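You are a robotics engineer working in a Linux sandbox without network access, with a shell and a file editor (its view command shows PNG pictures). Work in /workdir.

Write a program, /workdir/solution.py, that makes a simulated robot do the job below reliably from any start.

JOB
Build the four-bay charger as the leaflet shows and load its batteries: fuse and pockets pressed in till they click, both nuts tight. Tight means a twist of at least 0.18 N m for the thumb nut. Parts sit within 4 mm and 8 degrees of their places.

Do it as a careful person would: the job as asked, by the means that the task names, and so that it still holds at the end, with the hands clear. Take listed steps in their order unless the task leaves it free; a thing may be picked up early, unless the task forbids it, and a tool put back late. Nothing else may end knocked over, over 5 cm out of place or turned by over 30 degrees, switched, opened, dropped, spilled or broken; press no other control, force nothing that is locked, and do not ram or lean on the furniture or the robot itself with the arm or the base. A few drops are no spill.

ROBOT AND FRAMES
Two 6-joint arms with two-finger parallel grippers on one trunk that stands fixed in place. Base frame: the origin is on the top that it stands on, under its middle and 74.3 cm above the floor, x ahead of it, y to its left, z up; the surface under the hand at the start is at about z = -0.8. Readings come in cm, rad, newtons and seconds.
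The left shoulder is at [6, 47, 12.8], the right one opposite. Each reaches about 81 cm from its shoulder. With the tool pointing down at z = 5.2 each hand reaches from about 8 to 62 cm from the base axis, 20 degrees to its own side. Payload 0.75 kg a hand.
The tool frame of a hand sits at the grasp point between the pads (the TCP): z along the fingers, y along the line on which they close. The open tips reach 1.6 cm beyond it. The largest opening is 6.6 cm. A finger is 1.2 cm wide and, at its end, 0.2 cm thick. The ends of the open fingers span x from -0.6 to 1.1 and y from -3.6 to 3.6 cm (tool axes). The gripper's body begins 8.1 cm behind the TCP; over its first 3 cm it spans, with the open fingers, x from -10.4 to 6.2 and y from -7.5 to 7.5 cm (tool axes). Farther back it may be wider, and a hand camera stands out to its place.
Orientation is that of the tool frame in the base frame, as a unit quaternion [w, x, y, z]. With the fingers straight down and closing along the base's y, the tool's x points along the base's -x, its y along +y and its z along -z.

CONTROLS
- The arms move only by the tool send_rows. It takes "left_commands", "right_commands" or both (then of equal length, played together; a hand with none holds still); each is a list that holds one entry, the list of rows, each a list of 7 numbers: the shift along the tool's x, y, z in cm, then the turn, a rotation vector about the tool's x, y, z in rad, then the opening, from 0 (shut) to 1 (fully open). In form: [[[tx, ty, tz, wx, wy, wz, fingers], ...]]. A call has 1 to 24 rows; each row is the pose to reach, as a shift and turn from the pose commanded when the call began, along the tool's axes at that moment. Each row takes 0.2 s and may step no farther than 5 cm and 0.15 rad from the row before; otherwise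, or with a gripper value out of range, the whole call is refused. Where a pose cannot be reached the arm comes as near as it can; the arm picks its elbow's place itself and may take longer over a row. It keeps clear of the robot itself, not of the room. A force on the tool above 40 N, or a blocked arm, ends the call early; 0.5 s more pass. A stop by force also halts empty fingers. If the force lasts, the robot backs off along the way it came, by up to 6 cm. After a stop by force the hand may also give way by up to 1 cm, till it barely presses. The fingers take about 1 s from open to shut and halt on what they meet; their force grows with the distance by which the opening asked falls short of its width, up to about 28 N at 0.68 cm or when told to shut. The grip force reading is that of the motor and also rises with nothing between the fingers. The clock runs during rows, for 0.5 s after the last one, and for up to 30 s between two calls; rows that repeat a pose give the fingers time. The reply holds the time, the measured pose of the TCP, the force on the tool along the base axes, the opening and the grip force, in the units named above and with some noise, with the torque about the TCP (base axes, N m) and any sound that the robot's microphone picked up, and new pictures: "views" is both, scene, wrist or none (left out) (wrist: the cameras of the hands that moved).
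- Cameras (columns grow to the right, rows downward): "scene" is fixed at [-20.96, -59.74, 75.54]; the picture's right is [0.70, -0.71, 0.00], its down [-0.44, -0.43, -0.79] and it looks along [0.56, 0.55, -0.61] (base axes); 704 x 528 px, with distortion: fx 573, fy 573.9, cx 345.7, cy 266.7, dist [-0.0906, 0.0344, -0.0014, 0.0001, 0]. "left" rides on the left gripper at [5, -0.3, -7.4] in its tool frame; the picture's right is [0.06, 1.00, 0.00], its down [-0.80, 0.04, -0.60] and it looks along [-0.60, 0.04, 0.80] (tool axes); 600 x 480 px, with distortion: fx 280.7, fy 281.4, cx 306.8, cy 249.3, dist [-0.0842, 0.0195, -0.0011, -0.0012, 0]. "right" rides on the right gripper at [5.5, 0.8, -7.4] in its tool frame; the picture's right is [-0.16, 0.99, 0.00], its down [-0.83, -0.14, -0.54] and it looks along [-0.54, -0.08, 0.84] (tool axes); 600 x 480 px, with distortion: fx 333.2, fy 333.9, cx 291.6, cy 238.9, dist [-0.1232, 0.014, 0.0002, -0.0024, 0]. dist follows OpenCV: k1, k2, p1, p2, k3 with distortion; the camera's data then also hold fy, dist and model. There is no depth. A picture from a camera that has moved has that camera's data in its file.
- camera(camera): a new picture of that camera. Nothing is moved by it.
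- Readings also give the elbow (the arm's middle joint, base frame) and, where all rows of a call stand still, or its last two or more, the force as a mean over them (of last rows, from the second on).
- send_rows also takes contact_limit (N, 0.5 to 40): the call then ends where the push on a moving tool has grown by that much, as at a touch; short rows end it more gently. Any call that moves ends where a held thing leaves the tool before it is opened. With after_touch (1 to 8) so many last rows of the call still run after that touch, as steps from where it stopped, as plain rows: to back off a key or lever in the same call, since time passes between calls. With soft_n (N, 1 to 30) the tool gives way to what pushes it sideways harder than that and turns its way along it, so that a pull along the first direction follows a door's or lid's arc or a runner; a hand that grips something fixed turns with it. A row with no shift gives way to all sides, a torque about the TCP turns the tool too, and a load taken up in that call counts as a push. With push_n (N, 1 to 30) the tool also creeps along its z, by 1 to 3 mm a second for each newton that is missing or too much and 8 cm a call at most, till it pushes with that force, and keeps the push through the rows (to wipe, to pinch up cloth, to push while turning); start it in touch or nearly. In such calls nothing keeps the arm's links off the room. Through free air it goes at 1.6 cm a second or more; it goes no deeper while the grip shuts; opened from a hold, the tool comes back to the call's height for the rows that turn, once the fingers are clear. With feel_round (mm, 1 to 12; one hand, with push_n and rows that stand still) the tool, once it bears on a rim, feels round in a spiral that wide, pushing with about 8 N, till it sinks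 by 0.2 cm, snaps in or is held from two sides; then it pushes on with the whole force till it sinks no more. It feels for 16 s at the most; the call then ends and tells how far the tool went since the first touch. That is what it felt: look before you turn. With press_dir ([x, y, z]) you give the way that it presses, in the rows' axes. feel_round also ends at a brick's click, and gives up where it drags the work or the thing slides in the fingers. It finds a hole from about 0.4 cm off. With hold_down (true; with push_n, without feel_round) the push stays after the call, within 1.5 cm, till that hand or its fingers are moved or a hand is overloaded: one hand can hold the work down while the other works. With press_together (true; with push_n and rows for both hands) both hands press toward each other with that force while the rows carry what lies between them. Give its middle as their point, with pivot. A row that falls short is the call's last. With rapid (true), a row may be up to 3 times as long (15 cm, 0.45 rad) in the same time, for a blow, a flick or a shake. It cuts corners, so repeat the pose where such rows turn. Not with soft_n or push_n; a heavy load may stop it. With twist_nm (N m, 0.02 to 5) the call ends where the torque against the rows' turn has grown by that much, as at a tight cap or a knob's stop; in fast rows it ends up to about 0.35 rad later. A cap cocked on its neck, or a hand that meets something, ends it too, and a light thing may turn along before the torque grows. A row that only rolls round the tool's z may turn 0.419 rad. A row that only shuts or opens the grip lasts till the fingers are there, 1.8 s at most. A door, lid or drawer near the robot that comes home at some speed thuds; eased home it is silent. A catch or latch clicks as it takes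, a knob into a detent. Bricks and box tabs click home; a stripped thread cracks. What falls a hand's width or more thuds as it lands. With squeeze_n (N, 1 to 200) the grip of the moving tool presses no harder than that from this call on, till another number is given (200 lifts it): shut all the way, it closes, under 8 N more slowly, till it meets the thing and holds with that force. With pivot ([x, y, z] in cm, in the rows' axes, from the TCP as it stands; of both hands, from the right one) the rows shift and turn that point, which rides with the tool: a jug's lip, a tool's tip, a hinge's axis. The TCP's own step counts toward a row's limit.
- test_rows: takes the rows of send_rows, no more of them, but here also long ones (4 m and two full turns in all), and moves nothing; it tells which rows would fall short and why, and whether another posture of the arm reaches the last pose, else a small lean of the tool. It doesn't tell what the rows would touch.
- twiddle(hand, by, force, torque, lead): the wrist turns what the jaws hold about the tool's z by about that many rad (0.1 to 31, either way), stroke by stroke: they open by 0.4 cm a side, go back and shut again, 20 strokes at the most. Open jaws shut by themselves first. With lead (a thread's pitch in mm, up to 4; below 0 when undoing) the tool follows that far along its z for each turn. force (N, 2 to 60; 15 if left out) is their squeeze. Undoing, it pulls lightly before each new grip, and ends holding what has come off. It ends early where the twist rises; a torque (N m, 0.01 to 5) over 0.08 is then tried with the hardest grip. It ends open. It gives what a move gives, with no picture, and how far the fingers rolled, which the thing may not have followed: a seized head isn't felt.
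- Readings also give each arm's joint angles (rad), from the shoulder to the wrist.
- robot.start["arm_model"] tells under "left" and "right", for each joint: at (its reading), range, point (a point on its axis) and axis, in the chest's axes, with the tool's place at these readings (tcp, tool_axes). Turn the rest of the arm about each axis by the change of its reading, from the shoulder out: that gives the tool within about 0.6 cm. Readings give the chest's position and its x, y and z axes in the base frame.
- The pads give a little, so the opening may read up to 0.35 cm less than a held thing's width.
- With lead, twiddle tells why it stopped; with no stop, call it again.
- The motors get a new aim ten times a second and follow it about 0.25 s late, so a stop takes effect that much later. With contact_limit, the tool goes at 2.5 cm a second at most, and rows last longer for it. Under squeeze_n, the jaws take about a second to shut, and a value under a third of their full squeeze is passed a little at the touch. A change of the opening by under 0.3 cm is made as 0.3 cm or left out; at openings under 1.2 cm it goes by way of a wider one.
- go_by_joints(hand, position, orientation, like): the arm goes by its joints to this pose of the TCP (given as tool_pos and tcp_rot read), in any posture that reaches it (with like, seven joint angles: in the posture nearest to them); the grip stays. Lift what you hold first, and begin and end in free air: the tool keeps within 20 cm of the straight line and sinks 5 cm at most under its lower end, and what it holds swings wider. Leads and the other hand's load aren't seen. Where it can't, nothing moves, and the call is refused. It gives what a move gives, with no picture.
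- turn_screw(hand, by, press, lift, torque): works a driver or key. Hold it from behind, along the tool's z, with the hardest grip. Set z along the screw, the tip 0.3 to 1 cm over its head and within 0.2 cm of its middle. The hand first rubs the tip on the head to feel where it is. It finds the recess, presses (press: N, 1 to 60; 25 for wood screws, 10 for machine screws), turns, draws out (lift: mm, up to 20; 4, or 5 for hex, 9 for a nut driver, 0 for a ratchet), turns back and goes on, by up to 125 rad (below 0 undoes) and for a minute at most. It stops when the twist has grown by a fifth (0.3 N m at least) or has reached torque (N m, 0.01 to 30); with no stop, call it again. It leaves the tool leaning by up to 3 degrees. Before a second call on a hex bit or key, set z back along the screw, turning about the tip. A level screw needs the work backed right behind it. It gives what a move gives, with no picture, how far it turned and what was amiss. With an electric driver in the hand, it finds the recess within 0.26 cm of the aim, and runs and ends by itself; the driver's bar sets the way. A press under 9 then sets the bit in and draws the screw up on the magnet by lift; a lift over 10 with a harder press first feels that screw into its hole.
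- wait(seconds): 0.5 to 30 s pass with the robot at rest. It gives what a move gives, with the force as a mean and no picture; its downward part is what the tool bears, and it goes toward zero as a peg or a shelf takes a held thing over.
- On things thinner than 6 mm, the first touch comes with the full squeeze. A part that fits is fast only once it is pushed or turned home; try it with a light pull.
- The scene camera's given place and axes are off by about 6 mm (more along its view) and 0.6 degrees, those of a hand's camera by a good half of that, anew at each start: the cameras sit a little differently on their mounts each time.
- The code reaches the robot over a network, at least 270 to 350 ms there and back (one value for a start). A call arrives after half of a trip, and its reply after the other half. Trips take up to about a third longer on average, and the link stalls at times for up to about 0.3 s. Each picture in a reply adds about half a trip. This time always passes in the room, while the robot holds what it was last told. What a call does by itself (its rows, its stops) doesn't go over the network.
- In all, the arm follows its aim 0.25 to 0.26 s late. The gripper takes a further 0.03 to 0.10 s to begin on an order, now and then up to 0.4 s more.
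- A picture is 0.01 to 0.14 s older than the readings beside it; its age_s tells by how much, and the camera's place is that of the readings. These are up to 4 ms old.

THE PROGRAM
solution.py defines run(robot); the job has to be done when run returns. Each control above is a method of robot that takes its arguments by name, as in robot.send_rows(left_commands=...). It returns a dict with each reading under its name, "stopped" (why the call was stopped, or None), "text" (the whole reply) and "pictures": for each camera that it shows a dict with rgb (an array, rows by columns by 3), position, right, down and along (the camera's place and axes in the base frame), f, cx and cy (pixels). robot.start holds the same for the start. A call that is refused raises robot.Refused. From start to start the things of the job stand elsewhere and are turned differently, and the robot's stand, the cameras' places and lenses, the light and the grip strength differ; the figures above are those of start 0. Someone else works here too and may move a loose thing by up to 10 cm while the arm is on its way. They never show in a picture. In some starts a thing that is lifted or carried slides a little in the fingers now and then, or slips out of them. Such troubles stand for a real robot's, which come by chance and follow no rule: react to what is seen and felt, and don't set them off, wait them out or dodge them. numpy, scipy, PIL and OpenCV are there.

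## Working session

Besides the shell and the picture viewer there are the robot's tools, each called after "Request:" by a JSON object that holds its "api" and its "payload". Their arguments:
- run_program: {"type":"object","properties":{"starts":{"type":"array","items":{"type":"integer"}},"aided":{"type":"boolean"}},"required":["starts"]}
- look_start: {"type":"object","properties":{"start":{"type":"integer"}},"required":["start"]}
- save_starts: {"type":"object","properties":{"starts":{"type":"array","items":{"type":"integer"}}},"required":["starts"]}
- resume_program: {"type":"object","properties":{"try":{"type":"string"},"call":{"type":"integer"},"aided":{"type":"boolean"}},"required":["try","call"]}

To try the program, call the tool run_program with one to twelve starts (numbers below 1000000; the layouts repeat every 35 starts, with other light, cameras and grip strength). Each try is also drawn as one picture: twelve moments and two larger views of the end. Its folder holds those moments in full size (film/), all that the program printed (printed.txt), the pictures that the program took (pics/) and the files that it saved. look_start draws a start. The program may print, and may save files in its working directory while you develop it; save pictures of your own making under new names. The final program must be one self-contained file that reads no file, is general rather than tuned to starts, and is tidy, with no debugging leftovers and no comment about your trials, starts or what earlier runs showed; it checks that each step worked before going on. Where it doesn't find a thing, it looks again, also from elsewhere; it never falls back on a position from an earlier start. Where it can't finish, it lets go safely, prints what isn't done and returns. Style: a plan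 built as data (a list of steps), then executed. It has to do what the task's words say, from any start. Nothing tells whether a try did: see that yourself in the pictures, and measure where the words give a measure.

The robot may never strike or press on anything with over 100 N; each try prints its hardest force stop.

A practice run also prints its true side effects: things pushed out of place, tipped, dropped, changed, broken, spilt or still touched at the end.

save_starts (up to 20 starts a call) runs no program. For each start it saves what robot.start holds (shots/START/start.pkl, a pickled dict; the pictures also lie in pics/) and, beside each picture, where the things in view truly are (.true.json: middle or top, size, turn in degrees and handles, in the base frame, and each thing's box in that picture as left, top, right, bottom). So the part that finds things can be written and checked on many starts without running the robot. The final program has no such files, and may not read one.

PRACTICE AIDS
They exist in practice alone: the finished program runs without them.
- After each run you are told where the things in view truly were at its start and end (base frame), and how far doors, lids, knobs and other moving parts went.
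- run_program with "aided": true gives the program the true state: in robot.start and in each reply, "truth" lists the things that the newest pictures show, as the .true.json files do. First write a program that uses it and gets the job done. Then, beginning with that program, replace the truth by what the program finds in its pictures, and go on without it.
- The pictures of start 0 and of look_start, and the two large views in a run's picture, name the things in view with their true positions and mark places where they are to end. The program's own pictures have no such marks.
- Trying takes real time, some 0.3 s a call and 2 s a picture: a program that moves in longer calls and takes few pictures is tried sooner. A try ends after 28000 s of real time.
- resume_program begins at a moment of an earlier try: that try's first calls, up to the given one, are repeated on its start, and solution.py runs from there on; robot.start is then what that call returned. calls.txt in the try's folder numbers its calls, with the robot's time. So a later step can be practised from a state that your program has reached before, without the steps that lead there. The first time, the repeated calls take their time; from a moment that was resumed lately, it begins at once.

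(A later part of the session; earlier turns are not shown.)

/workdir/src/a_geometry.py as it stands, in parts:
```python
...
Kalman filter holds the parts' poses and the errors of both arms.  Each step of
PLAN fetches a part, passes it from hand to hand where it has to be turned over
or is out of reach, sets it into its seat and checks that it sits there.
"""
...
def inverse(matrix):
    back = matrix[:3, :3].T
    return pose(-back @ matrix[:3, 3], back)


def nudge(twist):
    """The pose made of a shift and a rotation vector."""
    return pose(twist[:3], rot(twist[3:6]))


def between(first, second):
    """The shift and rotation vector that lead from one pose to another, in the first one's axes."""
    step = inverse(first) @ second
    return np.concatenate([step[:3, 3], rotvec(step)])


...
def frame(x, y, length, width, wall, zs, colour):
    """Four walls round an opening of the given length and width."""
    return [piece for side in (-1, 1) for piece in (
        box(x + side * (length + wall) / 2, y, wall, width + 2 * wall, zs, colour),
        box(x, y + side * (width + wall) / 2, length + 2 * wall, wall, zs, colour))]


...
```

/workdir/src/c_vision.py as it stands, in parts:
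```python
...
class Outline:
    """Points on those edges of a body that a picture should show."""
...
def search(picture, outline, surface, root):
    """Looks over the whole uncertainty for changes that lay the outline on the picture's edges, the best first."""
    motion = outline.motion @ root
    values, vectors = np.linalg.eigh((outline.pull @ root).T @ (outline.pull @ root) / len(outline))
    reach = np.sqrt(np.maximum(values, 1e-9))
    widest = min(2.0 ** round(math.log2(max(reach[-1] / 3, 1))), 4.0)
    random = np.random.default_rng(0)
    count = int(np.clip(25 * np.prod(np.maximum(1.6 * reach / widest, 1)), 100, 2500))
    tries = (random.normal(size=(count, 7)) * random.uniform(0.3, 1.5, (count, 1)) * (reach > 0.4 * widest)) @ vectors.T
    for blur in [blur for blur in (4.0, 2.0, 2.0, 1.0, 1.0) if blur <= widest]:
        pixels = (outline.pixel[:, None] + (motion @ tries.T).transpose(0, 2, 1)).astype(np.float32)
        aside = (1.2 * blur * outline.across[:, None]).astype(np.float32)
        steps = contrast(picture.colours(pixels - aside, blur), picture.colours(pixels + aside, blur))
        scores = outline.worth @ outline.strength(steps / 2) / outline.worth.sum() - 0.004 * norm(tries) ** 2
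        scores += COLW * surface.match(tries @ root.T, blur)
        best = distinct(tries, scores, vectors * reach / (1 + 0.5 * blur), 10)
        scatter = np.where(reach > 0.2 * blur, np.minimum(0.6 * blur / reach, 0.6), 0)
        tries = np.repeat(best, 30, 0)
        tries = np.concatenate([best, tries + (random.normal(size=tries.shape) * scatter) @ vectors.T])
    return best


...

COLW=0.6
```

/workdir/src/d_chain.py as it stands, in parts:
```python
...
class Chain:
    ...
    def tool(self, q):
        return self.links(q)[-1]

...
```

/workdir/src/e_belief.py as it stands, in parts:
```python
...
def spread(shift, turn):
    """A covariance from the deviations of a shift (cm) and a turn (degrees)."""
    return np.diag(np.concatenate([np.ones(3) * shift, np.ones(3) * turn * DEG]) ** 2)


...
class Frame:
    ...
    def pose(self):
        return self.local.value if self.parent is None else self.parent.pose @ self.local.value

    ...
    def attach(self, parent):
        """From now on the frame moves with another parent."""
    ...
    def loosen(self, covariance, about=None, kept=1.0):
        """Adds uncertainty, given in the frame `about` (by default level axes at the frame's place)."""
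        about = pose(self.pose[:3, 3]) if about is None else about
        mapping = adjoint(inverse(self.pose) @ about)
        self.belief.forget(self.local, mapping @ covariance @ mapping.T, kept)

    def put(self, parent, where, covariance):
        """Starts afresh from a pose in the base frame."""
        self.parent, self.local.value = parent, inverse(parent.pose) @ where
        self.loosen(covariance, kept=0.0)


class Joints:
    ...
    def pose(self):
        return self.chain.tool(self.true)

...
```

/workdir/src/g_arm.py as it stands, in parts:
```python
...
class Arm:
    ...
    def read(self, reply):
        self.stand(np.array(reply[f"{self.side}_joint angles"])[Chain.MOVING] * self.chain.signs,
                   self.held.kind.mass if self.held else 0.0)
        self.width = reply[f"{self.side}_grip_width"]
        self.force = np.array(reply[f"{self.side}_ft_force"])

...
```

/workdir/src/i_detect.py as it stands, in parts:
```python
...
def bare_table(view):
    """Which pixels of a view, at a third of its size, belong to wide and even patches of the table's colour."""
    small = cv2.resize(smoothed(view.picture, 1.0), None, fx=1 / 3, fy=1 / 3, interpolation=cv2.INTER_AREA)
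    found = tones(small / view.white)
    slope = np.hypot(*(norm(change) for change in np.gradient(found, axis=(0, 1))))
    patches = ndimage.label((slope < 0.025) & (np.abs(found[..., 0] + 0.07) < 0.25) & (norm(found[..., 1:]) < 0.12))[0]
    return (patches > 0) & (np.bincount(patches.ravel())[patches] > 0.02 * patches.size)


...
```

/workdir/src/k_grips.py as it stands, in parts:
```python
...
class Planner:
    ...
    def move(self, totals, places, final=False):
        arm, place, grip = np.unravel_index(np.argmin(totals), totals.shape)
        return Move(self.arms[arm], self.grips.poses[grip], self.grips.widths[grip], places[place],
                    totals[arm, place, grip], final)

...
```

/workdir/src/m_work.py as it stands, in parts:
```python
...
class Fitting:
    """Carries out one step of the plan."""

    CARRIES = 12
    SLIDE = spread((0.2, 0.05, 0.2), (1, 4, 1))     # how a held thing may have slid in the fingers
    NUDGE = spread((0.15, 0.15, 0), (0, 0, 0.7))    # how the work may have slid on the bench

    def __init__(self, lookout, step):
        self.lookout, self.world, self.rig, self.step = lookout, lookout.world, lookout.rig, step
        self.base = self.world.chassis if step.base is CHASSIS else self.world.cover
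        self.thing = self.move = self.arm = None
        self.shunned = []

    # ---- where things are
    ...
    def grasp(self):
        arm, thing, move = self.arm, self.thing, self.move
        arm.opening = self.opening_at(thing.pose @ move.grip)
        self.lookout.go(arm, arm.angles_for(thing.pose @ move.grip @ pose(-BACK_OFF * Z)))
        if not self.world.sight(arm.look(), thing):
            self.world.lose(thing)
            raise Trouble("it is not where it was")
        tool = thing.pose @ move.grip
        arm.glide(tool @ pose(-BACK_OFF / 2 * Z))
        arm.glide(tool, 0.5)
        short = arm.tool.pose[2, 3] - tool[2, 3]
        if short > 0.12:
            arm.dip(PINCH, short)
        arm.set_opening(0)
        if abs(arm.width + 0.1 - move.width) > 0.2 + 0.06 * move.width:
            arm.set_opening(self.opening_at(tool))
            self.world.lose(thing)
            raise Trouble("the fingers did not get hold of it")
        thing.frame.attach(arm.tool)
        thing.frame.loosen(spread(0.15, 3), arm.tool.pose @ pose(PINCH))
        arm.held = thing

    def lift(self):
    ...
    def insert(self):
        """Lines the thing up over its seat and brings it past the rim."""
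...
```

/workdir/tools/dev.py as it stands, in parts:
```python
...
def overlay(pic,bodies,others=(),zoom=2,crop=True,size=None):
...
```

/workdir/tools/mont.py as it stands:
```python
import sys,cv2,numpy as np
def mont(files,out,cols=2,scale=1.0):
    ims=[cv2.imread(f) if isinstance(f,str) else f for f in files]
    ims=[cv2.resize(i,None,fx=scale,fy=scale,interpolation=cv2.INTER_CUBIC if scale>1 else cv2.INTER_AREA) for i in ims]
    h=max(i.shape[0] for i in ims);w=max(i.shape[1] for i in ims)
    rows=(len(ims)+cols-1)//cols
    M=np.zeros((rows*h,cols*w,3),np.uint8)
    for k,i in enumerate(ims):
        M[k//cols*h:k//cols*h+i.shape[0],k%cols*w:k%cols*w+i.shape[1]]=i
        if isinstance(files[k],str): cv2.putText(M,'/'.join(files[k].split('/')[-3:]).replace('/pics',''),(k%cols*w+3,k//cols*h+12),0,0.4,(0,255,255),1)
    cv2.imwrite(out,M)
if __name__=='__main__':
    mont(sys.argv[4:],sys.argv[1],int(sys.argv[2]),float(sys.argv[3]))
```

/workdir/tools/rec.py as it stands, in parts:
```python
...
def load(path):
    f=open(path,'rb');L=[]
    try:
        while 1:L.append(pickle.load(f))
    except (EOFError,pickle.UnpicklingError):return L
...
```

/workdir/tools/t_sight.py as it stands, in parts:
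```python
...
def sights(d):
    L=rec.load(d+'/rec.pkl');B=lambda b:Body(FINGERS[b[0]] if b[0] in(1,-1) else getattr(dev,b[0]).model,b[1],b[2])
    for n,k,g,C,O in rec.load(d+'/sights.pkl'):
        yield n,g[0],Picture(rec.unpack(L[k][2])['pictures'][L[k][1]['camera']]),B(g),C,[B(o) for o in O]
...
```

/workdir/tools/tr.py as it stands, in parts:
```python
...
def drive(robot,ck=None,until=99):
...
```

```bash
cd /workdir && python - <<'E'
import re
def sub(f,a,b,n=1):
    s=open(f).read();assert s.count(a)>=1,(f,a);open(f,'w').write(s.replace(a,b) if n==0 else s.replace(a,b,n))
sub('src/c_vision.py','COLW * surface','0.6 * surface');sub('src/c_vision.py','COLW=0.6\n','')
sub('src/i_detect.py','small / view.white','small / view.picture.white')
sub('src/a_geometry.py','''PLAN fetches a part, passes it from hand to hand where it has to be turned over
or is out of reach, sets it into its seat and checks that it sits there.''','''PLAN fetches a part, sets it down for a new grip where it has to be turned over
or is out of reach, puts it into its seat and checks that it sits there.''')
sub('src/m_work.py','''        thing.frame.attach(arm.tool)
        thing.frame.loosen(spread(0.15, 3), arm.tool.pose @ pose(PINCH))
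        arm.held = thing
''','''        self.seize()

    def seize(self):
        """The fingers centre the thing and square it up; along their pads it stays as it was."""
        pinch, grip = self.arm.tool.pose @ pose(PINCH), self.move.grip @ pose(PINCH)
        offset = between(pinch, self.thing.pose @ grip) * (1, 0, 1, 0, 1, 0)
        self.thing.frame.put(self.arm.tool, pinch @ nudge(offset) @ inverse(grip), self.PLAY, pinch)
        self.arm.held = self.thing
''')
sub('src/m_work.py','''    SLIDE = spread((0.2, 0.05, 0.2), (1, 4, 1))     # how a held thing may have slid in the fingers
''','''    PLAY = spread((0.1, 0.04, 0.1), (1, 2, 1))      # how a thing may sit in the fingers that have just shut on it
    SLIDE = spread((0.15, 0.01, 0.15), (0.3, 3, 0.3))     # how it may have slid there since the last look
''')
sub('src/e_belief.py','''    def put(self, parent, where, covariance):''','''    def put(self, parent, where, covariance, about=None):''')
sub('src/e_belief.py','''self.loosen(covariance, kept=0.0)''','''self.loosen(covariance, about, kept=0.0)''')
E
cat > tools/ed.py <<'E'
def sub(f,a,b,n=1):
    f='/workdir/'+f if not f.startswith('/') else f
    s=open(f).read();assert s.count(a)>=1,(f,a);assert n==0 or s.count(a)==1,('multiple',f,a);open(f,'w').write(s.replace(a,b))
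E
cat tools/x.py tools/t_det.py tools/t_cal.py; ls tmp | head -50; ls runs | tail -12
```

```text
"""dev only: experiment helpers"""
from ck import *
class Ex:
    def __init__(s,robot,path):
        s.robot=Rec(robot);s.L=restore('/workdir/runs/'+path,s.robot);s.W=s.L.world;s.rig=s.L.rig;s.B=s.rig.belief;s.ims=[]
    def see(s,a,*ts,keep=True):
        v=a.look();o='  see'
        for t in ts:
            r0=t.frame.local.value;r=s.W.sight(v,t,.4)
            o+=' %s %s %s'%(t.kind.name,r and (round(r.match,2),r.points,round(r.strain,1)),f(between(r0,t.frame.local.value)))
        print(o)
        if keep:s.ims.append(overlay(v.picture,[t.body.seen_from(a.camera.pose) for t in ts],v.fingers,1,False))
    def gl(s,a,T,pace=1.,quiet=False,**k):
        o=a.glide(T,pace,**k)
        if not quiet:print('  glide',f(between(T,a.tool.pose)),a.force,o['stopped'] or '',extra(o))
    def pick(s,t,m,up=3):
        a=m.arm;a.opening=min(m.width+2,6.6);s.L.go(a,a.angles_for(t.pose@m.grip@pose(-5*Z)));s.see(a,t)
        s.gl(a,t.pose@m.grip@pose(-2.5*Z),quiet=1);s.gl(a,t.pose@m.grip,.5)
        o=a.set_opening(0);print('shut',a.width,round(m.width,2),extra(o))
        t.frame.attach(a.tool);a.held=t;t.frame.loosen(spread(.15,3),a.tool.pose@pose(PINCH))
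        s.gl(a,shifted(a.tool.pose,up*Z),.5,quiet=1);s.see(a,t)
    def done(s):mont(s.ims,'/workdir/tmp/a.png',4,.7)
def f(d):return np.r_[d[:3]*10,d[3:]/DEG].round(1)
def extra(o):return ' / '.join(l for l in o['text'].split('\n') if not l.startswith(('left_','right_','chest','time','left joints','right joints')))
from t_cal import *
NAMES={'cover':'charger cover','card':'circuit card','power supply':'power supply','fan':'cooling fan','capacitor':'capacitor','fuse':'fuse','nut':'thumb nut','pack':'training pack','pocket':'battery pocket','fuse holder':'fuse holder'}
def nearest(T,kind,P,size):
    m=carry(P,kind.model.middle*size);c=[t for t in T if t['name']==NAMES.get(kind.name)]
    if not c:return None,99
    t=min(c,key=lambda t:norm(m[:2]-t['centre'][:2]));return t,norm(m[:2]-t['centre'][:2])
def detect(W,V):
    F=[]
    for kinds in ([COVER,CARD_RACK,PACK_RACK],[PACK,CARD],[HOLDER,SUPPLY,FAN,CAPACITOR,FUSE,POCKET,NUT]):F+=W.search([USUAL_RESTS[k] for k in kinds],V,BENCH)
    return F
if __name__=='__main__':
  for n in map(int,sys.argv[1:]):
    W,V,T=calibrated(n);B=W.belief;t0=time.time();F=detect(W,V)
    s=''
    for kind in W.KIT:
        if kind is CHASSIS:continue
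        G=sorted([f for f in F if f.kind is kind],key=lambda f:-f.score);s+=' |'+kind.name[:6]+('!!' if W.missing(kind) else '')
        ch=[f for f in G if any(t.found and np.allclose(t.pose,f.pose) for t in W.things)];rest=[f for f in G if f not in ch and all(norm(f.pose[:2,3]-c.pose[:2,3])>1.5 for c in ch)]
        for f in ch:s+=' %d%s'%(100*f.score,'' if nearest(T,kind,f.pose,B.size)[1]<1.5 or kind in(POCKET,HOLDER,CARD_RACK,PACK_RACK) else '?(%d,%d)'%tuple(f.pose[:2,3]))
        if rest:s+=' [%d]'%(100*rest[0].score)
    print(n,'%.0fs'%(time.time()-t0),s)
from sv import *
def calibrated(n,fresh=False):
    rig,V,T=survey(n);W=World(rig);B=rig.belief;f=f'/workdir/tmp/B{n}.pkl'
    if os.path.exists(f) and not fresh:
        vals,C=pickle.load(open(f,'rb'));k=B.unknowns[len(vals)-1].index.stop;B.covariance[:k,:k]=C[:k,:k]
        for u,v in zip(B.unknowns,vals):u.value=v
        W.chassis.found=True;return W,V,T
    t0=time.time();W.spot_chassis(V[:14]+V[19:33]);t1=time.time();C0=B.covariance.copy()
    U=W.calibrate(V);n1=len(U);B.covariance=C0*.3;U=W.calibrate(V)
    c=[t for t in T if t['name']=='charger chassis'][0]
    print(n,'%.0f+%.0fs'%(t1-t0,time.time()-t1),n1,[sum(v.arm is a for v in U) for a in rig.arms],'size %.3f %.3f'%(B.size,sum(c['size'][:2])/36),W.chassis.pose[:3,3]-[*c['centre'][:2],c['foot_top_z'][0]],*[np.r_[a.joints.offset.value/DEG,between(a.mount,a.camera.local.value)[:3]].round(1) for a in rig.arms])
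    pickle.dump(([u.value for u in B.unknowns[:11]],B.covariance),open(f,'wb'));return W,V,T
if __name__=='__main__':
    for n in map(int,sys.argv[1:]):calibrated(n,True)
B0.pkl
B1.pkl
B10.pkl
B11.pkl
B2.pkl
B3.pkl
B4.pkl
B5.pkl
B7.pkl
B8.pkl
B9.pkl
D0.pkl
D1.pkl
D10.pkl
D11.pkl
D2.pkl
D3.pkl
D4.pkl
D5.pkl
D7.pkl
D8.pkl
D9.pkl
a.png
b.png
c.png
cal.pkl
chP.pkl
chv.pkl
kin.pkl
o1
o2
p1.txt
p2.txt
q.py
rec.pkl
011_start12
011_start13
011_start16
011_start18
012_start16
013_start16
014_start16
015_start16
016_start1
016_start10
016_start16
016_start3
```

```bash
cd /workdir && cat solution.py; cat > solution.py <<'E'
import sys;sys.path.insert(0,'/workdir/tools')
import tr
def run(robot): tr.drive(robot,until=7)
E
cd tools && (OMP_NUM_THREADS=1 nohup python t_det.py 0 1 2 3 4 5 7 8 9 10 11 > ../tmp/det.txt 2>&1 &)
```

```text
import os;os.environ['OMP_NUM_THREADS']='1'
import sys;sys.path.insert(0,'/workdir/tools')
import tr
def run(robot):tr.drive(robot)
```

Request:
{"api": "run_program", "payload": {"starts": [1,3,10,16], "aided": true}}

```text
start 1: the program ran to its end; ended at 296 s after 124 calls; force stops 0; side effects: none; picture: runs/017_start1/film.png
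truly, at the start (base frame, cm): charger chassis middle [33.6, 3.1, 3.3], turned -79.0 degrees; power supply middle [51.1, -36.1, 1.2], turned -12.0 degrees; circuit card middle [45.5, 16.1, 2.1], turned 98.0 degrees; circuit card middle [46.1, 12.4, 2.1], turned 98.0 degrees; circuit card middle [46.6, 8.6, 2.1], turned 98.0 degrees; circuit card middle [47.1, 4.9, 2.1], turned 98.0 degrees; cooling fan middle [26.0, -17.2, 1.5], turned -87.0 degrees; capacitor middle [15.0, -17.9, 1.3], turned -157.0 degrees; charger cover middle [39.3, 40.7, 3.5], turned -5.0 degrees; training pack middle [31.7, -24.9, 3.9], turned -99.0 degrees; training pack middle [36.5, -25.6, 3.9], turned 81.0 degrees; training pack middle [41.3, -26.4, 3.9], turned 81.0 degrees; training pack middle [46.0, -27.2, 3.9], turned 81.0 degrees; fuse middle [12.3, -7.3, -0.1], turned 64.0 degrees; thumb nut middle [57.0, -18.2, 0.3], turned 61.0 degrees; thumb nut middle [55.6, -22.2, 0.3], turned -111.0 degrees
truly, at the end (base frame, cm): charger chassis middle [33.6, 3.1, 3.3], turned -79.0 degrees; power supply middle [51.1, -36.1, 1.2], turned -12.0 degrees; circuit card middle [28.8, 8.6, 2.4], turned 101.0 degrees; circuit card middle [46.1, 12.4, 2.1], turned 98.0 degrees; circuit card middle [46.6, 8.6, 2.1], turned 98.0 degrees; circuit card middle [47.1, 4.9, 2.1], turned 98.0 degrees; cooling fan middle [26.0, -17.2, 1.5], turned -87.0 degrees; capacitor middle [15.0, -17.9, 1.3], turned -157.0 degrees; charger cover middle [39.3, 40.7, 3.5], turned -5.0 degrees; training pack middle [31.7, -24.9, 3.9], turned -99.0 degrees; training pack middle [36.5, -25.6, 3.9], turned 81.0 degrees; training pack middle [41.3, -26.4, 3.9], turned 81.0 degrees; training pack middle [46.0, -27.2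, 3.9], turned 81.0 degrees; fuse middle [12.3, -7.3, -0.1], turned 64.0 degrees; thumb nut middle [57.0, -18.2, 0.3], turned 61.0 degrees; thumb nut middle [55.6, -22.2, 0.3], turned -111.0 degrees
124 The card: it is not home yet.
GAVE UP at step 0 todo
cpu 34

start 3: the program ran to its end; ended at 301 s after 135 calls; force stops 0; side effects: none; picture: runs/017_start3/film.png
truly, at the start (base frame, cm): charger chassis middle [32.5, 6.0, 3.6], turned -89.0 degrees; power supply middle [13.2, -13.3, 1.5], turned -105.0 degrees; circuit card middle [49.7, 13.4, 2.5], turned 93.0 degrees; circuit card middle [49.9, 9.5, 2.5], turned 93.0 degrees; circuit card middle [50.8, 4.1, 2.5], turned 87.0 degrees; circuit card middle [50.3, 1.8, 2.5], turned 93.0 degrees; cooling fan middle [30.6, 24.7, 1.8], turned 13.0 degrees; capacitor middle [27.9, -15.1, 1.6], turned -35.0 degrees; charger cover middle [43.5, 36.8, 3.8], turned -86.0 degrees; training pack middle [39.9, -22.5, 4.3], turned 86.0 degrees; training pack middle [44.8, -22.9, 4.3], turned 86.0 degrees; training pack middle [49.8, -23.2, 4.3], turned 86.0 degrees; training pack middle [54.7, -23.5, 4.3], turned 85.0 degrees; fuse middle [13.7, -29.0, 0.2], turned 34.0 degrees; thumb nut middle [42.0, 20.7, 0.5], turned -35.0 degrees; thumb nut middle [13.5, 2.6, 0.5], turned -57.0 degrees
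truly, at the end (base frame, cm): charger chassis middle [32.5, 6.0, 3.6], turned -89.0 degrees; power supply middle [13.2, -13.3, 1.5], turned -105.0 degrees; circuit card middle [28.7, 12.5, 2.7], turned 91.0 degrees; circuit card middle [28.8, 9.0, 2.7], turned 90.0 degrees; circuit card middle [50.8, 4.1, 2.5], turned 87.0 degrees; circuit card middle [50.3, 1.8, 2.5], turned 93.0 degrees; cooling fan middle [30.6, 24.7, 1.8], turned 13.0 degrees; capacitor middle [27.9, -15.1, 1.6], turned -35.0 degrees; charger cover middle [43.5, 36.8, 3.8], turned -86.0 degrees; training pack middle [39.9, -22.5, 4.3], turned 86.0 degrees; training pack middle [44.8, -22.9, 4.3], turned 86.0 degrees; training pack middle [49.8, -23.2, 4.3], turned 86.0 degrees; training pack middle [54.7, -23.5, 4.3], turned 85.0 degrees; thumb nut middle [42.0, 20.7, 0.5], turned -35.0 degrees; thumb nut middle [13.5, 2.6, 0.5], turned -57.0 degrees; battery pocket middle [24.4, 26.2, 0.9], turned 65.0 degrees
65 One view is left out: the right arm finds no clear way.
65 One view is left out: the right arm finds no clear way.
135 The card: it is not home yet.
GAVE UP at step 1 todo
cpu 37

start 10: the program ran to its end; ended at 646 s after 294 calls; force stops 0; side effects: none; picture: runs/017_start10/film.png
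truly, at the start (base frame, cm): charger chassis middle [27.4, 0.4, 3.9], turned -94.0 degrees; power supply middle [42.2, -29.2, 1.8], turned 76.0 degrees; circuit card middle [43.6, 11.5, 2.7], turned 78.0 degrees; circuit card middle [42.6, 9.2, 2.7], turned 77.0 degrees; circuit card middle [41.8, 5.5, 2.7], turned 77.0 degrees; circuit card middle [40.9, 1.8, 2.7], turned 77.0 degrees; cooling fan middle [33.8, 18.5, 2.1], turned 91.0 degrees; capacitor middle [14.9, -2.4, 1.8], turned -179.0 degrees; charger cover middle [43.7, 32.6, 4.0], turned -84.0 degrees; training pack middle [11.7, -30.8, 4.5], turned 103.0 degrees; training pack middle [16.4, -29.7, 4.5], turned 103.0 degrees; training pack middle [21.1, -28.7, 4.5], turned 103.0 degrees; training pack middle [25.8, -27.6, 4.5], turned 103.0 degrees; fuse middle [28.9, -17.0, 0.5], turned 65.0 degrees; thumb nut middle [39.9, -2.9, 0.8], turned 79.0 degrees; thumb nut middle [40.3, -12.6, 0.8], turned -26.0 degrees
truly, at the end (base frame, cm): charger chassis middle [27.4, 0.4, 3.9], turned -94.0 degrees; power supply middle [31.5, 3.2, 2.6], turned 86.0 degrees; circuit card middle [24.0, 3.6, 2.9], turned 87.0 degrees; circuit card middle [23.7, 0.2, 2.9], turned 87.0 degrees; circuit card middle [24.2, 7.0, 2.9], turned 87.0 degrees; circuit card middle [23.5, -3.1, 2.9], turned 86.0 degrees; cooling fan middle [31.1, -4.1, 2.9], turned -94.0 degrees; capacitor middle [31.1, -7.1, 2.7], turned 32.0 degrees; charger cover middle [43.7, 32.6, 4.0], turned -84.0 degrees; training pack middle [11.7, -30.8, 4.5], turned 103.0 degrees; training pack middle [16.4, -29.7, 4.5], turned 103.0 degrees; training pack middle [21.1, -28.7, 4.5], turned 103.0 degrees; training pack middle [25.8, -27.6, 4.5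], turned 103.0 degrees; fuse middle [28.9, -17.0, 0.5], turned 65.0 degrees; thumb nut middle [39.9, -2.9, 0.8], turned 79.0 degrees; thumb nut middle [40.3, -12.6, 0.8], turned -26.0 degrees
DONE
cpu 48

start 16: the program ran to its end; ended at 540 s after 258 calls; force stops 0; side effects: none; picture: runs/017_start16/film.png
truly, at the start (base frame, cm): charger chassis middle [31.4, 1.1, 3.4], turned -95.0 degrees; power supply middle [13.4, -22.6, 1.3], turned 176.0 degrees; circuit card middle [46.4, -5.3, 2.2], turned 98.0 degrees; circuit card middle [46.4, -8.6, 2.2], turned 90.0 degrees; circuit card middle [47.2, -10.7, 2.2], turned 95.0 degrees; circuit card middle [47.5, -14.4, 2.2], turned 95.0 degrees; cooling fan middle [29.8, -33.9, 1.6], turned 114.0 degrees; capacitor middle [11.9, -14.1, 1.4], turned 17.0 degrees; charger cover middle [46.2, 27.6, 3.5], turned -89.0 degrees; training pack middle [36.0, -29.1, 4.0], turned 98.0 degrees; training pack middle [40.8, -28.5, 4.0], turned 98.0 degrees; training pack middle [45.5, -27.8, 4.0], turned 98.0 degrees; training pack middle [50.2, -27.2, 4.0], turned 98.0 degrees; fuse middle [27.1, -17.4, 0.0], turned -165.0 degrees; thumb nut middle [45.6, 6.8, 0.4], turned 158.0 degrees; thumb nut middle [29.3, -29.3, 0.4], turned 137.0 degrees
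truly, at the end (base frame, cm): charger chassis middle [31.4, 1.1, 3.4], turned -95.0 degrees; power supply middle [35.4, 3.8, 2.1], turned 85.0 degrees; circuit card middle [28.0, 4.3, 2.5], turned 85.0 degrees; circuit card middle [27.7, 1.0, 2.5], turned 85.0 degrees; circuit card middle [27.5, -2.3, 2.5], turned 85.0 degrees; circuit card middle [28.3, 7.6, 2.5], turned 85.0 degrees; cooling fan middle [34.9, -3.3, 2.5], turned -95.0 degrees; capacitor middle [34.9, -6.3, 2.2], turned 12.0 degrees; charger cover middle [46.2, 27.6, 3.5], turned -89.0 degrees; training pack middle [36.0, -29.1, 4.0], turned 98.0 degrees; training pack middle [40.8, -28.5, 4.0], turned 98.0 degrees; training pack middle [45.5, -27.8, 4.0], turned 98.0 degrees; training pack middle [50.2, -27.2, 4.0], turned 98.0 degrees; fuse middle [27.1, -17.4, 0.0], turned -165.0 degrees; thumb nut middle [29.3, -29.3, 0.4], turned 137.0 degrees; battery pocket middle [12.8, 25.6, 0.8], turned 73.0 degrees
DONE
cpu 46
```

```bash
cd /workdir; cat tmp/det.txt; cut -c1-170 runs/017_start1/log.txt; tail -22 runs/017_start3/log.txt | cut -c1-170
```

```text
0 21s  |cover 72 |pack 65 54 54 49 |pack r 56 |card 53 53 51 46 [27] |card r 54 |power  69 |pocket 64 63 60 52 [28] |fan 58 |capaci 69 [26] |fuse 70 |nut 73 54 [23] |fuse h 73
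1 17s  |cover 75 |pack 67 65 64 57 |pack r 63 |card 62 60 59 58 |card r 59 |power  70 |pocket 69 67 62 60 |fan 69 [12] |capaci 75 |fuse 64 |nut 82 79 [40] |fuse h 71
2 17s  |cover 73 |pack 70 68 58 57 |pack r 64 |card 63 56 56 49 |card r 58 |power  68 |pocket 72 71 69 64 |fan 74 |capaci 72 [25] |fuse 64 |nut 66 64 |fuse h 75 [31]
3 18s  |cover 77 |pack 70 68 63 63 |pack r 62 |card 58 57 57 55 |card r 55 |power  66 |pocket 73 72 68 67 |fan 75 [39] |capaci 69 |fuse 64 |nut 73 69 [23] |fuse h 74
4 20s  |cover 64 |pack 70 62 59 54 |pack r 55 |card 56 55 51 48 |card r 51 |power  63 |pocket 63 61 59 55 [34] |fan 73 |capaci 72 [31] |fuse 68 |nut 74 46 [21] |fuse h 74
5 18s  |cover 80 |pack 66 62 58 48 |pack r 61 |card 59 59 59 59 |card r 56 |power  74 |pocket 68 65 64 62 |fan 71 |capaci 70 [23] |fuse 63 |nut 83 75 |fuse h 76 [27]
7 44s  |cover 77 |pack 67 63 61 57 |pack r 59 |card 59 58 57 55 |card r 53 |power  72 |pocket 70 66 65 63 |fan 65 |capaci 71 [22] |fuse 67 |nut 80 79 [19] |fuse h 74
8 36s  |cover 71 |pack 64 62 61 54 |pack r 63 |card 59 57 56 54 |card r 51 |power  70 |pocket 70 67 64 61 |fan 61 |capaci 72 |fuse 63 |nut 73 65 |fuse h 71
9 21s  |cover 73 |pack 61 57 54 52 |pack r 56 |card!! 56 52 51 [23] |card r 54 |power  70 |pocket 68 62 62 62 [25] |fan 64 |capaci 67 [26] |fuse 61 |nut!! 52 [16] |fuse h 74
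10 25s  |cover 64 |pack 58 55 53 47 [21] |pack r 56 |card 53 53 49 49 |card r 41 [22] |power  71 |pocket 60 59 59 54 [30] |fan 57 |capaci 65 [17] |fuse 62 |nut 81 76 |fuse h 66
11 18s  |cover 71 |pack 60 58 55 52 |pack r 59 |card 58 53 53 52 |card r 54 |power  75 |pocket 77 76 74 66 |fan 78 |capaci 70 [18] |fuse 67 |nut 77 69 |fuse h 76
  89 size 1.049 missing []
  89 STEP 0
  89 CARRY card left final from [45. 16.] tilt 1 0 w0.84 cost 3.2
  91    sight card ok 0.69 n287 s0.8 [ 0.5 -1.2  0.3  0.2 -0.1 -1.3]
  94   grasp [ 0.2  0.   0.9  0.  -0.1  0. ] w0.70
  96    sight card ok 0.64 n514 s0.8 [-0.1  0.4  1.1  0.7  0.5  0.2]
 100    sight card ok 0.67 n517 s0.5 [-0.   0.   0.3 -0.1  0.  -0.2]
 100    sight chassis ok 0.68 n523 s1.5 [-0.  -0.1  0.   0.   0.   0. ]
 105    settle 4 0.107
 106    sight card ok 0.64 n486 s0.6 [ 0.1  0.1 -0.1  0.4 -0.1  0. ]
 106    sight chassis ok 0.64 n504 s1.9 [ 0. -0.  0.  0.  0.  0.]
 115    settle 9 0.040
 116    dip 1.44 [-0.2  0.   6.3 -0.2  0.4  0.1] F[-1  2  2] w0.74
 116   insert [-0.2  0.   6.3 -0.2  0.4  0.1] F[-1  2  2] w0.74
 118    dip 0.40 [ 1.   0.4  5.7  0.3 -0.4 -0.2] F[-3  5 18] w0.74
 119    >> send_rows the left tool went since the first touch: [0.03, -0.05, -0.02]
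 120    push (10,) {'feel_round': 3} [ 0.6  0.2  5.  -0.2  0.8 -0.7] F[ 0 -1  2] w0.70
 120   lower [ 0.6  0.2  5.  -0.2  0.8 -0.7] F[ 0 -1  2] w0.70
 120   release [ 0.6  0.2  5.  -0.2  0.8 -0.7] F[ 0 -1  2] w0.70
 124    sight chassis ok 0.73 n619 s0.6 [ 0.1  0.3 -0.   0.   0.   0.1]
 124    sight card ok 0.63 n253 s0.6 [-0.3  0.5  0.8 -0.7 -0.1  0. ]
 124 !! The card: it is not home yet.
 114   release [ 0.7 -0.9  0.2 -0.1 -0.  -0.2] F[0 0 5] w0.75
 118    sight chassis ok 0.66 n656 s1.0 [ 0.   0.4 -0.   0.   0.   0.1]
 118    sight card ok 0.68 n239 s1.3 [-0.8  1.  -1.8  1.9  0.3 -0. ]
 118   check [-0.2 -0.2 -1.8  1.9  0.2 -0.3] F[ 0  0 -4] w2.84
 118 STEP 1
 118 CARRY card left final from [50. 10.] tilt 8 8 w0.86 cost 3.5
 120    sight card ok 0.71 n295 s1.2 [-0.  -1.9  0.5  0.3 -0.2 -0. ]
 123   grasp [-1.8 -0.   2.5 -0.  -0.3 -0. ] w0.75
 125    sight card ok 0.58 n503 s0.9 [ 0.5 -0.5  1.   1.6 -0.7  0.1]
 127    sight card ok 0.60 n462 s0.6 [-0.1 -0.1  0.2 -0.5  0.2  0.1]
 127    sight chassis ok 0.63 n546 s0.6 [-0.  -0.1  0.   0.   0.   0. ]
 128    settle 0 0.057
 129    sight card ok 0.60 n505 s0.3 [-0.  -0.   0.  -0.2  0.1 -0. ]
 129    sight chassis ok 0.61 n487 s1.6 [ 0.  -0.2  0.  -0.  -0.  -0. ]
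 129    settle 0 0.040
 130    dip 1.42 [-0.  -0.4  6.9 -0.1  0.1 -0. ] F[-1  0  0] w0.75
 130   insert [-0.  -0.4  6.9 -0.1  0.1 -0. ] F[-1  0  0] w0.75
 131   lower [ 0.4  0.1 -0.3  0.3  0.  -0. ] F[ 0 -1  3] w0.75
 131   release [ 0.4  0.1 -0.3  0.3  0.  -0. ] F[ 0 -1  3] w0.75
 135    sight chassis ok 0.66 n523 s0.7 [-0.1  0.5 -0.   0.   0.   0. ]
 135    sight card ok 0.59 n310 s1.6 [-0.3 -1.   3.4  0.8  0.5 -0.4]
 135 !! The card: it is not home yet.
```

```bash
cd /workdir && grep -v "sight chassis ok" runs/017_start10/log.txt | cut -c1-150
```

```text
  90 size 1.051 missing []
  90 STEP 0
  90 CARRY card left final from [42.  5.] tilt 0 0 w0.84 cost 3.3
  93    sight card ok 0.59 n262 s1.5 [-1.3 -3.1  0.8  0.2  0.  -0.9]
  96   grasp [-0.8  0.   1.1  0.   0.3 -0. ] w0.72
  98    sight card ok 0.51 n532 s1.8 [-0.5  0.6  1.9  1.3 -0.2 -0.9]
 101    sight card ok 0.49 n536 s0.4 [-0.   0.1  0.4 -0.2 -0.  -0.1]
 102    settle 0 0.075
 103    sight card ok 0.57 n508 s0.6 [ 0.1  0.   0.  -0.1 -0.1 -0. ]
 110    settle 7 0.051
 111    dip 1.62 [ 0.1 -0.7  5.8 -0.2  0.3 -0.2] F[-1  2  1] w0.72
 111   insert [ 0.1 -0.7  5.8 -0.2  0.3 -0.2] F[-1  2  1] w0.72
 112   lower [ 0.4 -0.5 -0.6 -0.1  0.2 -0.1] F[-1  1 12] w0.72
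 112   release [ 0.4 -0.5 -0.6 -0.1  0.2 -0.1] F[-1  1 12] w0.72
 116    sight card ok 0.65 n308 s1.2 [-1.4 -0.1 -1.3  1.1 -0.1  0. ]
 116   check [-0.3 -0.  -1.9  1.   0.1 -0.2] F[ 0  0 -4] w2.82
 116 STEP 1
 116 CARRY card left final from [44. 11.] tilt 1 0 w0.84 cost 3.4
 119    sight card ok 0.69 n284 s1.1 [-2.  -1.9 -0.2  0.2 -0.1 -0.9]
 122   grasp [ 1.1 -0.   0.5  0.   0.3 -0. ] w0.72
 124    sight card ok 0.56 n510 s0.8 [-0.4  0.6  1.2  0.1  0.5 -0.2]
 128    sight card ok 0.60 n489 s0.8 [-0.1  0.1  0.4 -0.2  0.2 -0.3]
 131    settle 2 0.045
 132    sight card ok 0.60 n447 s0.9 [ 0.1 -0.1  0.1 -0.3 -0.1 -0.1]
 132    settle 0 0.035
 133    dip 1.20 [-1.2 -0.3  8.8 -0.3  0.3 -0.1] F[0 3 2] w0.72
 134    dip 0.30 [-0.8 -0.1  8.8 -0.2  0.2 -0.1] F[-2  4  4] w0.72
 135    >> send_rows the left tool went since the first touch: [0.09, 0.19, -0.04]
 136    push (8,) {'feel_round': 3} [-0.6  0.3 -1.1 -1.1 -1.  -1.6] F[-1  0 -1] w0.74
 136   insert [-0.6  0.3 -1.1 -1.1 -1.  -1.6] F[-1  0 -1] w0.74
 137   lower [ 0.4  0.2 -0.6  0.1 -0.3 -0.3] F[-3  8  2] w0.72
 137   release [ 0.4  0.2 -0.6  0.1 -0.3 -0.3] F[-3  8  2] w0.72
 141    sight card ok 0.65 n280 s0.8 [ 0.2  0.2 -1.3  1.3  0.4  0.4]
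 141   check [ 0.1  0.5 -1.9  1.3  0.1  0.2] F[ 0 -1 -2] w2.42
 141 STEP 2
 141 CARRY card left final from [43.  9.] tilt 0 0 w0.84 cost 3.4
 143    sight card ok 0.66 n277 s1.2 [-2.3 -2.9  0.2  0.2  0.1 -1. ]
 146   grasp [-0.7  0.   0.3  0.   0.2  0. ] w0.72
 148    sight card ok 0.60 n510 s1.0 [-0.5  0.8  1.6  0.7  0.7 -0.5]
 151    sight card ok 0.60 n481 s0.4 [-0.   0.2  0.3 -0.1  0.  -0.1]
 153    settle 1 0.075
 154    sight card ok 0.61 n454 s0.7 [ 0.1 -0.1  0.  -0.2 -0.1 -0. ]
 157    settle 3 0.050
 158    dip 1.37 [ 1.2 -0.1  8.4  0.1 -0.2  0.1] F[-1  4  4] w0.72
 158   insert [ 1.2 -0.1  8.4  0.1 -0.2  0.1] F[-1  4  4] w0.72
 160    dip 0.40 [ 1.5  0.6  8.5  0.3 -0.7  0.2] F[-3  7 19] w0.74
 161    >> send_rows the left tool went since the first touch: [-0.06, 0.07, -0.87] / stopped in row 6 (left hand): it sank and bears again, or is hel
 162    push (10,) {'feel_round': 3} [-0.2 -0.2 -0.5  0.2 -0.1 -0. ] F[-1  3  0] w0.72
 162   lower [-0.2 -0.2 -0.5  0.2 -0.1 -0. ] F[-1  3  0] w0.72
 162   release [-0.2 -0.2 -0.5  0.2 -0.1 -0. ] F[-1  3  0] w0.72
 166    sight card ok 0.64 n286 s0.5 [-0.2 -0.3 -0.7  0.7  0.4  0.1]
 166   check [ 0.1  0.1 -1.1  0.8  0.3  0. ] F[ 0 -1 -3] w2.42
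 166 STEP 3
 166 CARRY card left final from [41.  2.] tilt 7 8 w0.84 cost 3.7
 168    sight card ok 0.65 n268 s1.3 [-2.3 -2.6  0.3  0.3 -0.2 -1.5]
 171   grasp [ 0.2  0.  -0.1  0.   0.1  0. ] w0.72
 173    sight card ok 0.56 n510 s0.8 [-0.3  0.8  1.3  1.   0.3 -0.4]
 176    sight card ok 0.59 n461 s0.3 [ 0.   0.1 -0.3  0.3 -0.  -0.1]
 180    settle 3 0.060
 181    sight card ok 0.60 n458 s0.8 [-0.1 -0.2  0.3 -0.6  0.1 -0.1]
 191    settle 10 0.173
 192    dip 0.82 [ 0.  -1.1  7.8 -0.2  0.3 -0.1] F[-2  8 -2] w0.72
 192   insert [ 0.  -1.1  7.8 -0.2  0.3 -0.1] F[-2  8 -2] w0.72
 194    dip 0.40 [ 0.6 -0.1 -1.5  0.2 -0.2 -0.1] F[ 1 -3 11] w0.72
 194   lower [ 0.6 -0.1 -1.5  0.2 -0.2 -0.1] F[ 1 -3 11] w0.72
 194   release [ 0.6 -0.1 -1.5  0.2 -0.2 -0.1] F[ 1 -3 11] w0.72
 198    sight card ok 0.57 n272 s0.5 [-0.1  0.7  0.4  0.1  0.3  0.1]
 198   check [ 0.4  0.  -1.2  0.2  0.1 -0.1] F[ 0 -1 -3] w2.42
 198 STEP 4
 198 CARRY power supply right final from [ 42. -30.] tilt 7 8 w4.21 cost 3.5
 202    sight power supply ok 0.87 n630 s0.6 [-0.6 -0.1  0.2 -0.3  0.  -0.1]
 205   grasp [-0.   0.   5.2  0.   0.3  0. ] w4.14
 207    sight power supply ok 0.74 n390 s1.1 [-0.7 -0.4 -0.6  0.4  0.1 -0.3]
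 210    sight power supply ok 0.74 n384 s0.1 [ 0.  -0.  -0.   0.  -0.1 -0. ]
 215    settle 4 0.069
 216    sight power supply ok 0.77 n387 s0.1 [-0.  -0.  -0.  -0.   0.1 -0. ]
 225    settle 9 0.070
 226    dip 0.94 [-0.2  0.5  4.8 -0.2  0.   0. ] F[0 0 0] w4.14
 226   insert [-0.2  0.5  4.8 -0.2  0.   0. ] F[0 0 0] w4.14
 227   lower [-0.9  0.2 -0.1 -0.2 -0.1 -0.1] F[ 0 -2 10] w4.14
 227   release [-0.9  0.2 -0.1 -0.2 -0.1 -0.1] F[ 0 -2 10] w4.14
 231    sight power supply ok 0.87 n434 s0.4 [-0.1 -0.6  0.1  0.   0.3  0.1]
 231   check [-0.7 -0.2 -0.1 -0.2  0.2 -0. ] F[ 0  1 -3] w6.26
 231 STEP 5
 231 CARRY capacitor right final from [15. -3.] tilt 1 0 w2.10 cost 3.2
 233    sight capacitor ok 0.64 n201 s0.8 [ 1.1 -0.3  0.1 -0.1 -0.3  0.5]
 236   grasp [ 2.   0.   3.1 -0.   0.8 -0. ] w1.95
 238    sight capacitor ok 0.61 n296 s1.6 [ 0.5  0.1 -2.2  2.5  0.9  0.1]
 241    sight capacitor ok 0.56 n297 s0.6 [ 0.1  0.1 -0.6  0.2 -0.1  0.1]
 247    settle 5 0.063
 248    sight capacitor ok 0.53 n297 s1.8 [-0.7  1.3  0.1  1.5  0.7  0.2]
 258    settle 10 0.041
 259    dip 1.40 [ 0.7 -0.7  8.1 -0.1 -0.1  0.3] F[-1 -2  2] w1.95
 260    dip 0.30 [ 1.  -0.4  5.7 -0.1 -0.3  0.3] F[-1 -1  0] w1.95
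 260   insert [ 1.  -0.4  5.7 -0.1 -0.3  0.3] F[-1 -1  0] w1.95
 261   lower [-0.1 -0.4 -1.3 -0.6 -0.1 -0.3] F[ 0 -1  8] w1.95
 261   release [-0.1 -0.4 -1.3 -0.6 -0.1 -0.3] F[ 0 -1  8] w1.95
 265    sight capacitor ok 0.82 n163 s0.4 [ 0.3 -0.3  0.5  0.7  1.  -0.3]
 265   check [-0.3 -0.9 -0.9  0.2  0.9 -0.7] F[ 1  1 -3] w4.14
 265 STEP 6
 265 CARRY fan left final from [34. 19.] tilt 8 7 w4.21 cost 3.5
 269    sight fan ok 0.69 n267 s2.5 [-5.1  0.3  1.2  0.   0.5 -0.1]
 272   grasp [-0.8  0.   1.3  0.  -0.1 -0. ] w4.08
 274    sight fan ok 0.71 n422 s0.8 [0.2 0.2 1.5 0.2 0.1 0. ]
 277    sight fan ok 0.68 n419 s0.4 [ 0.1  0.   0.5  0.1  0.2 -0.1]
 278    settle 0 0.070
 279    sight fan ok 0.58 n417 s0.3 [ 0.1 -0.   0.2 -0.  -0.  -0. ]
 288    settle 9 0.054
 289    dip 1.64 [-1.8  0.5  6.6 -0.1  0.3 -0.1] F[-2  4  1] w4.08
 289   insert [-1.8  0.5  6.6 -0.1  0.3 -0.1] F[-2  4  1] w4.08
 290   lower [-0.7  1.2 -0.6  0.1  0.1  0. ] F[ 1 -1  6] w4.08
 290   release [-0.7  1.2 -0.6  0.1  0.1  0. ] F[ 1 -1  6] w4.08
 294    sight fan ok 0.62 n204 s0.7 [ 0.2 -0.7  0.6  0.2  1.1 -0.1]
 294   check [-0.2  0.6 -0.1  0.2  1.3  0. ] F[ 0 -1 -4] w6.18
```

```bash
cd /workdir && python tools/mont.py tmp/a.png 3 1.0 runs/017_start1/o_0091* runs/017_start1/o_0096* runs/017_start1/o_0106* runs/017_start1/o_0124* && cd tools && python - <<'E'
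from rec import *
for s in (1,3,10,16):
    L=load(f'/workdir/runs/017_start{s}/rec.pkl')
    T=L[0][2]['truth']
    print(s,open(f'/workdir/runs/017_start{s}/log.txt').read().split('size')[1][:6],[(t['name'][:9],t['size'],t['foot_top_z']) for t in T[:3]])
E
```

```text
1  1.049 [('charger c', [22.1, 15.8, 7.8], [-0.6, 7.2]), ('power sup', [8.8, 4.2, 3.6], [-0.6, 3.0]), ('circuit c', [0.8, 4.8, 4.2], [0.0, 4.3])]
3  1.078 [('charger c', [22.6, 16.2, 7.9], [-0.3, 7.6]), ('power sup', [9.0, 4.3, 3.7], [-0.3, 3.3]), ('circuit c', [0.9, 5.0, 4.3], [0.3, 4.6])]
10  1.051 [('charger c', [22.0, 15.8, 7.7], [0.0, 7.7]), ('power sup', [8.8, 4.2, 3.6], [0.0, 3.6]), ('circuit c', [0.8, 4.8, 4.2], [0.6, 4.8])]
16  1.041 [('charger c', [21.8, 15.5, 7.6], [-0.4, 7.2]), ('power sup', [8.7, 4.1, 3.5], [-0.4, 3.1]), ('circuit c', [0.8, 4.8, 4.1], [0.2, 4.3])]
```

View /workdir/tmp/a.png

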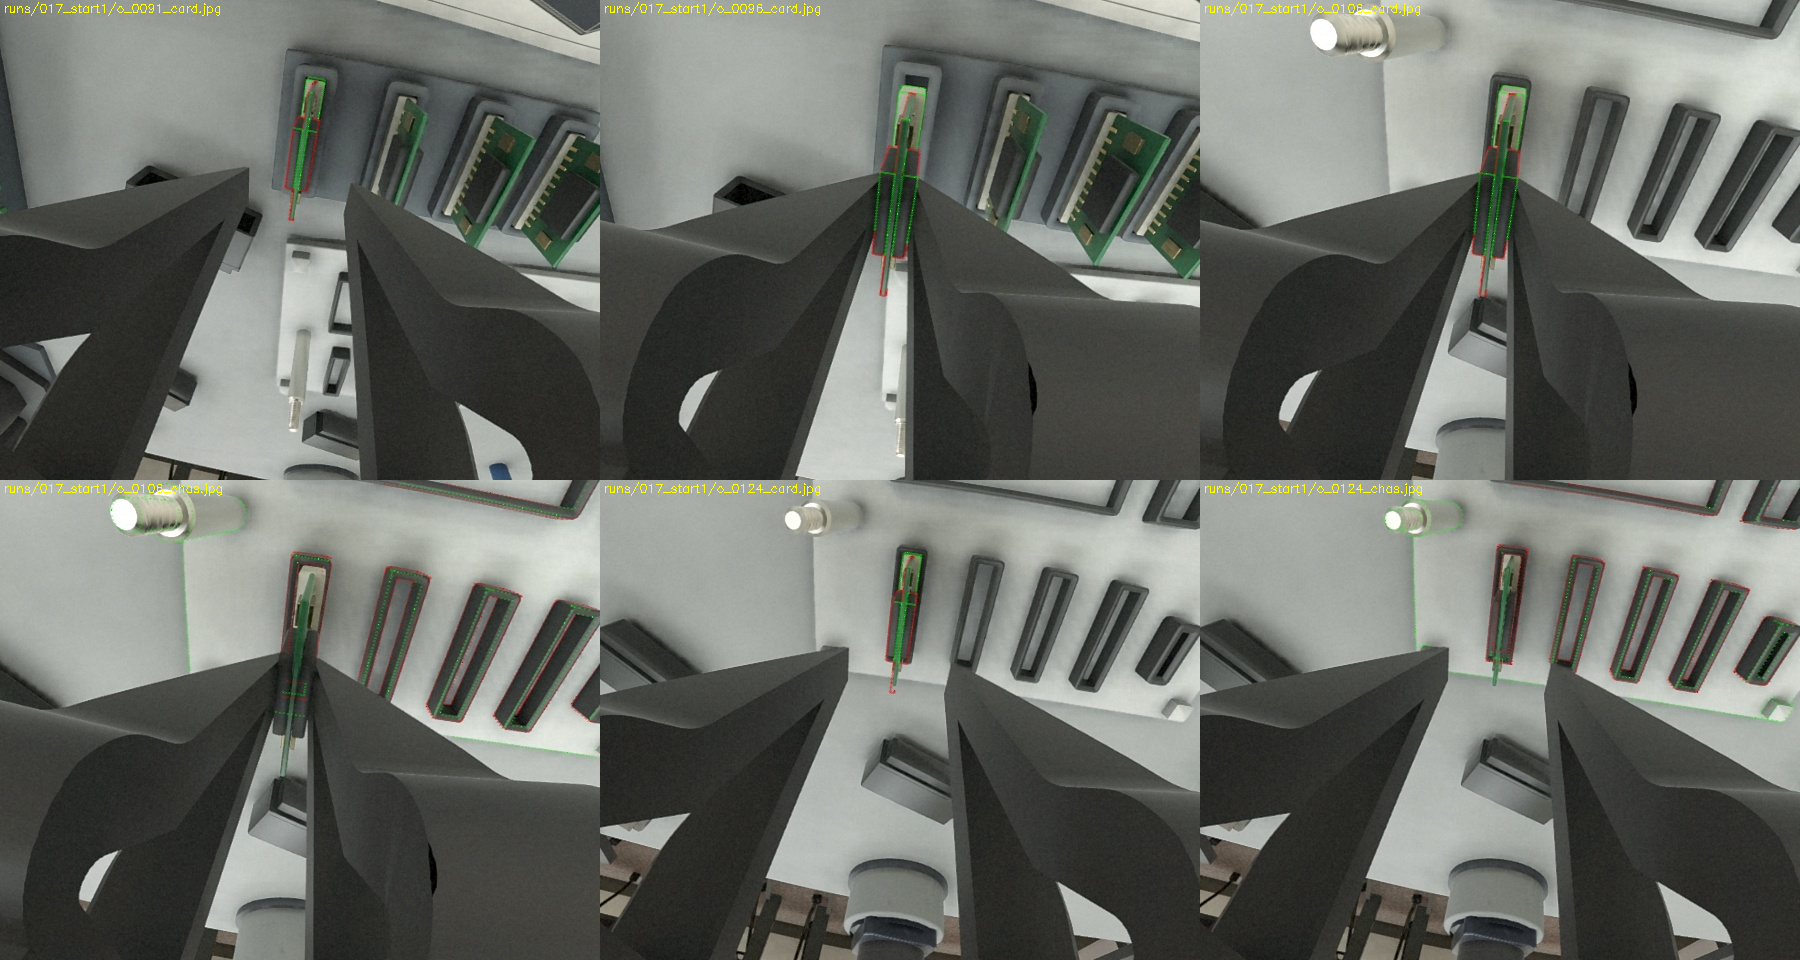

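```bash
cd /workdir/tools && cat t_sight.py && cat > /tmp/q.py <<'E'
from t_sight import *
S=sights('017_start1');ims=[]
for n,pic,g,C,o in S:
    if g.model is CARD.model and n in(91,96,106,124):
        F=fit(pic,g,C,o,rivals=4);ims.append(overlay(pic,[F.body],o,size=900))
        O=Outline(pic,F.body,o);lo=np.maximum(O.pixel.min(0)-18,0).astype(int);hi=np.minimum(O.pixel.max(0)+18,pic.extent).astype(int)
        im=(255*(pic.raw[lo[1]:hi[1],lo[0]:hi[0],::-1]/255.)**.6).astype(np.uint8);z=900/(hi-lo).max();ims.append(cv2.resize(im,None,fx=z,fy=z,interpolation=cv2.INTER_CUBIC))
cv2.imwrite('/workdir/tmp/a.png',cv2.resize(np.hstack([cv2.resize(i,(i.shape[1],900)) for i in ims]),None,fx=.75,fy=.75))
E
OMP_NUM_THREADS=1 PYTHONPATH=. python /tmp/q.py
```

```text
from dev import *
import rec,dev
def sights(d):
    L=rec.load(d+'/rec.pkl');B=lambda b:Body(FINGERS[b[0]] if b[0] in(1,-1) else getattr(dev,b[0]).model,b[1],b[2])
    for n,k,g,C,O in rec.load(d+'/sights.pkl'):
        yield n,g[0],Picture(rec.unpack(L[k][2])['pictures'][L[k][1]['camera']]),B(g),C,[B(o) for o in O]
if __name__=='__main__':
  R=np.random.default_rng(0)
  for d in sys.argv[2:]:
    out=d[-8:]
    for n,name,pic,g,C,O in sights(d):
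        if name not in sys.argv[1]:continue
        t0=time.time();F=fit(pic,g,C,O,rivals=4);dt=time.time()-t0;good=0
        for i in range(5):
            G=fit(pic,F.body.changed(square_root(C)@R.normal(size=7)*.7),C,O,rivals=4)
            good+=norm(G.body.points(g.model.corners)-F.body.points(g.model.corners)).max()<.12
        out+=' %d:%.2f/%.1f/%d'%(n,F.match,F.strain,good)
    print(out,'%.2fs'%dt)Traceback (most recent call last):
  File "/tmp/q.py", line 1, in <module>
    from t_sight import *
  File "/workdir/tools/t_sight.py", line 1, in <module>
    from dev import *
  File "/workdir/tools/dev.py", line 4, in <module>
    exec(compile(open(_f).read(),_f,'exec'),globals())
    ~~~~^^^^^^^^^^^^^^^^^^^^^^^^^^^^^^^^^^^^^^^^^^^^^^
  File "/workdir/src/a_geometry.py", line 13, in <module>
    import cv2
ModuleNotFoundError: No module named 'cv2'
```

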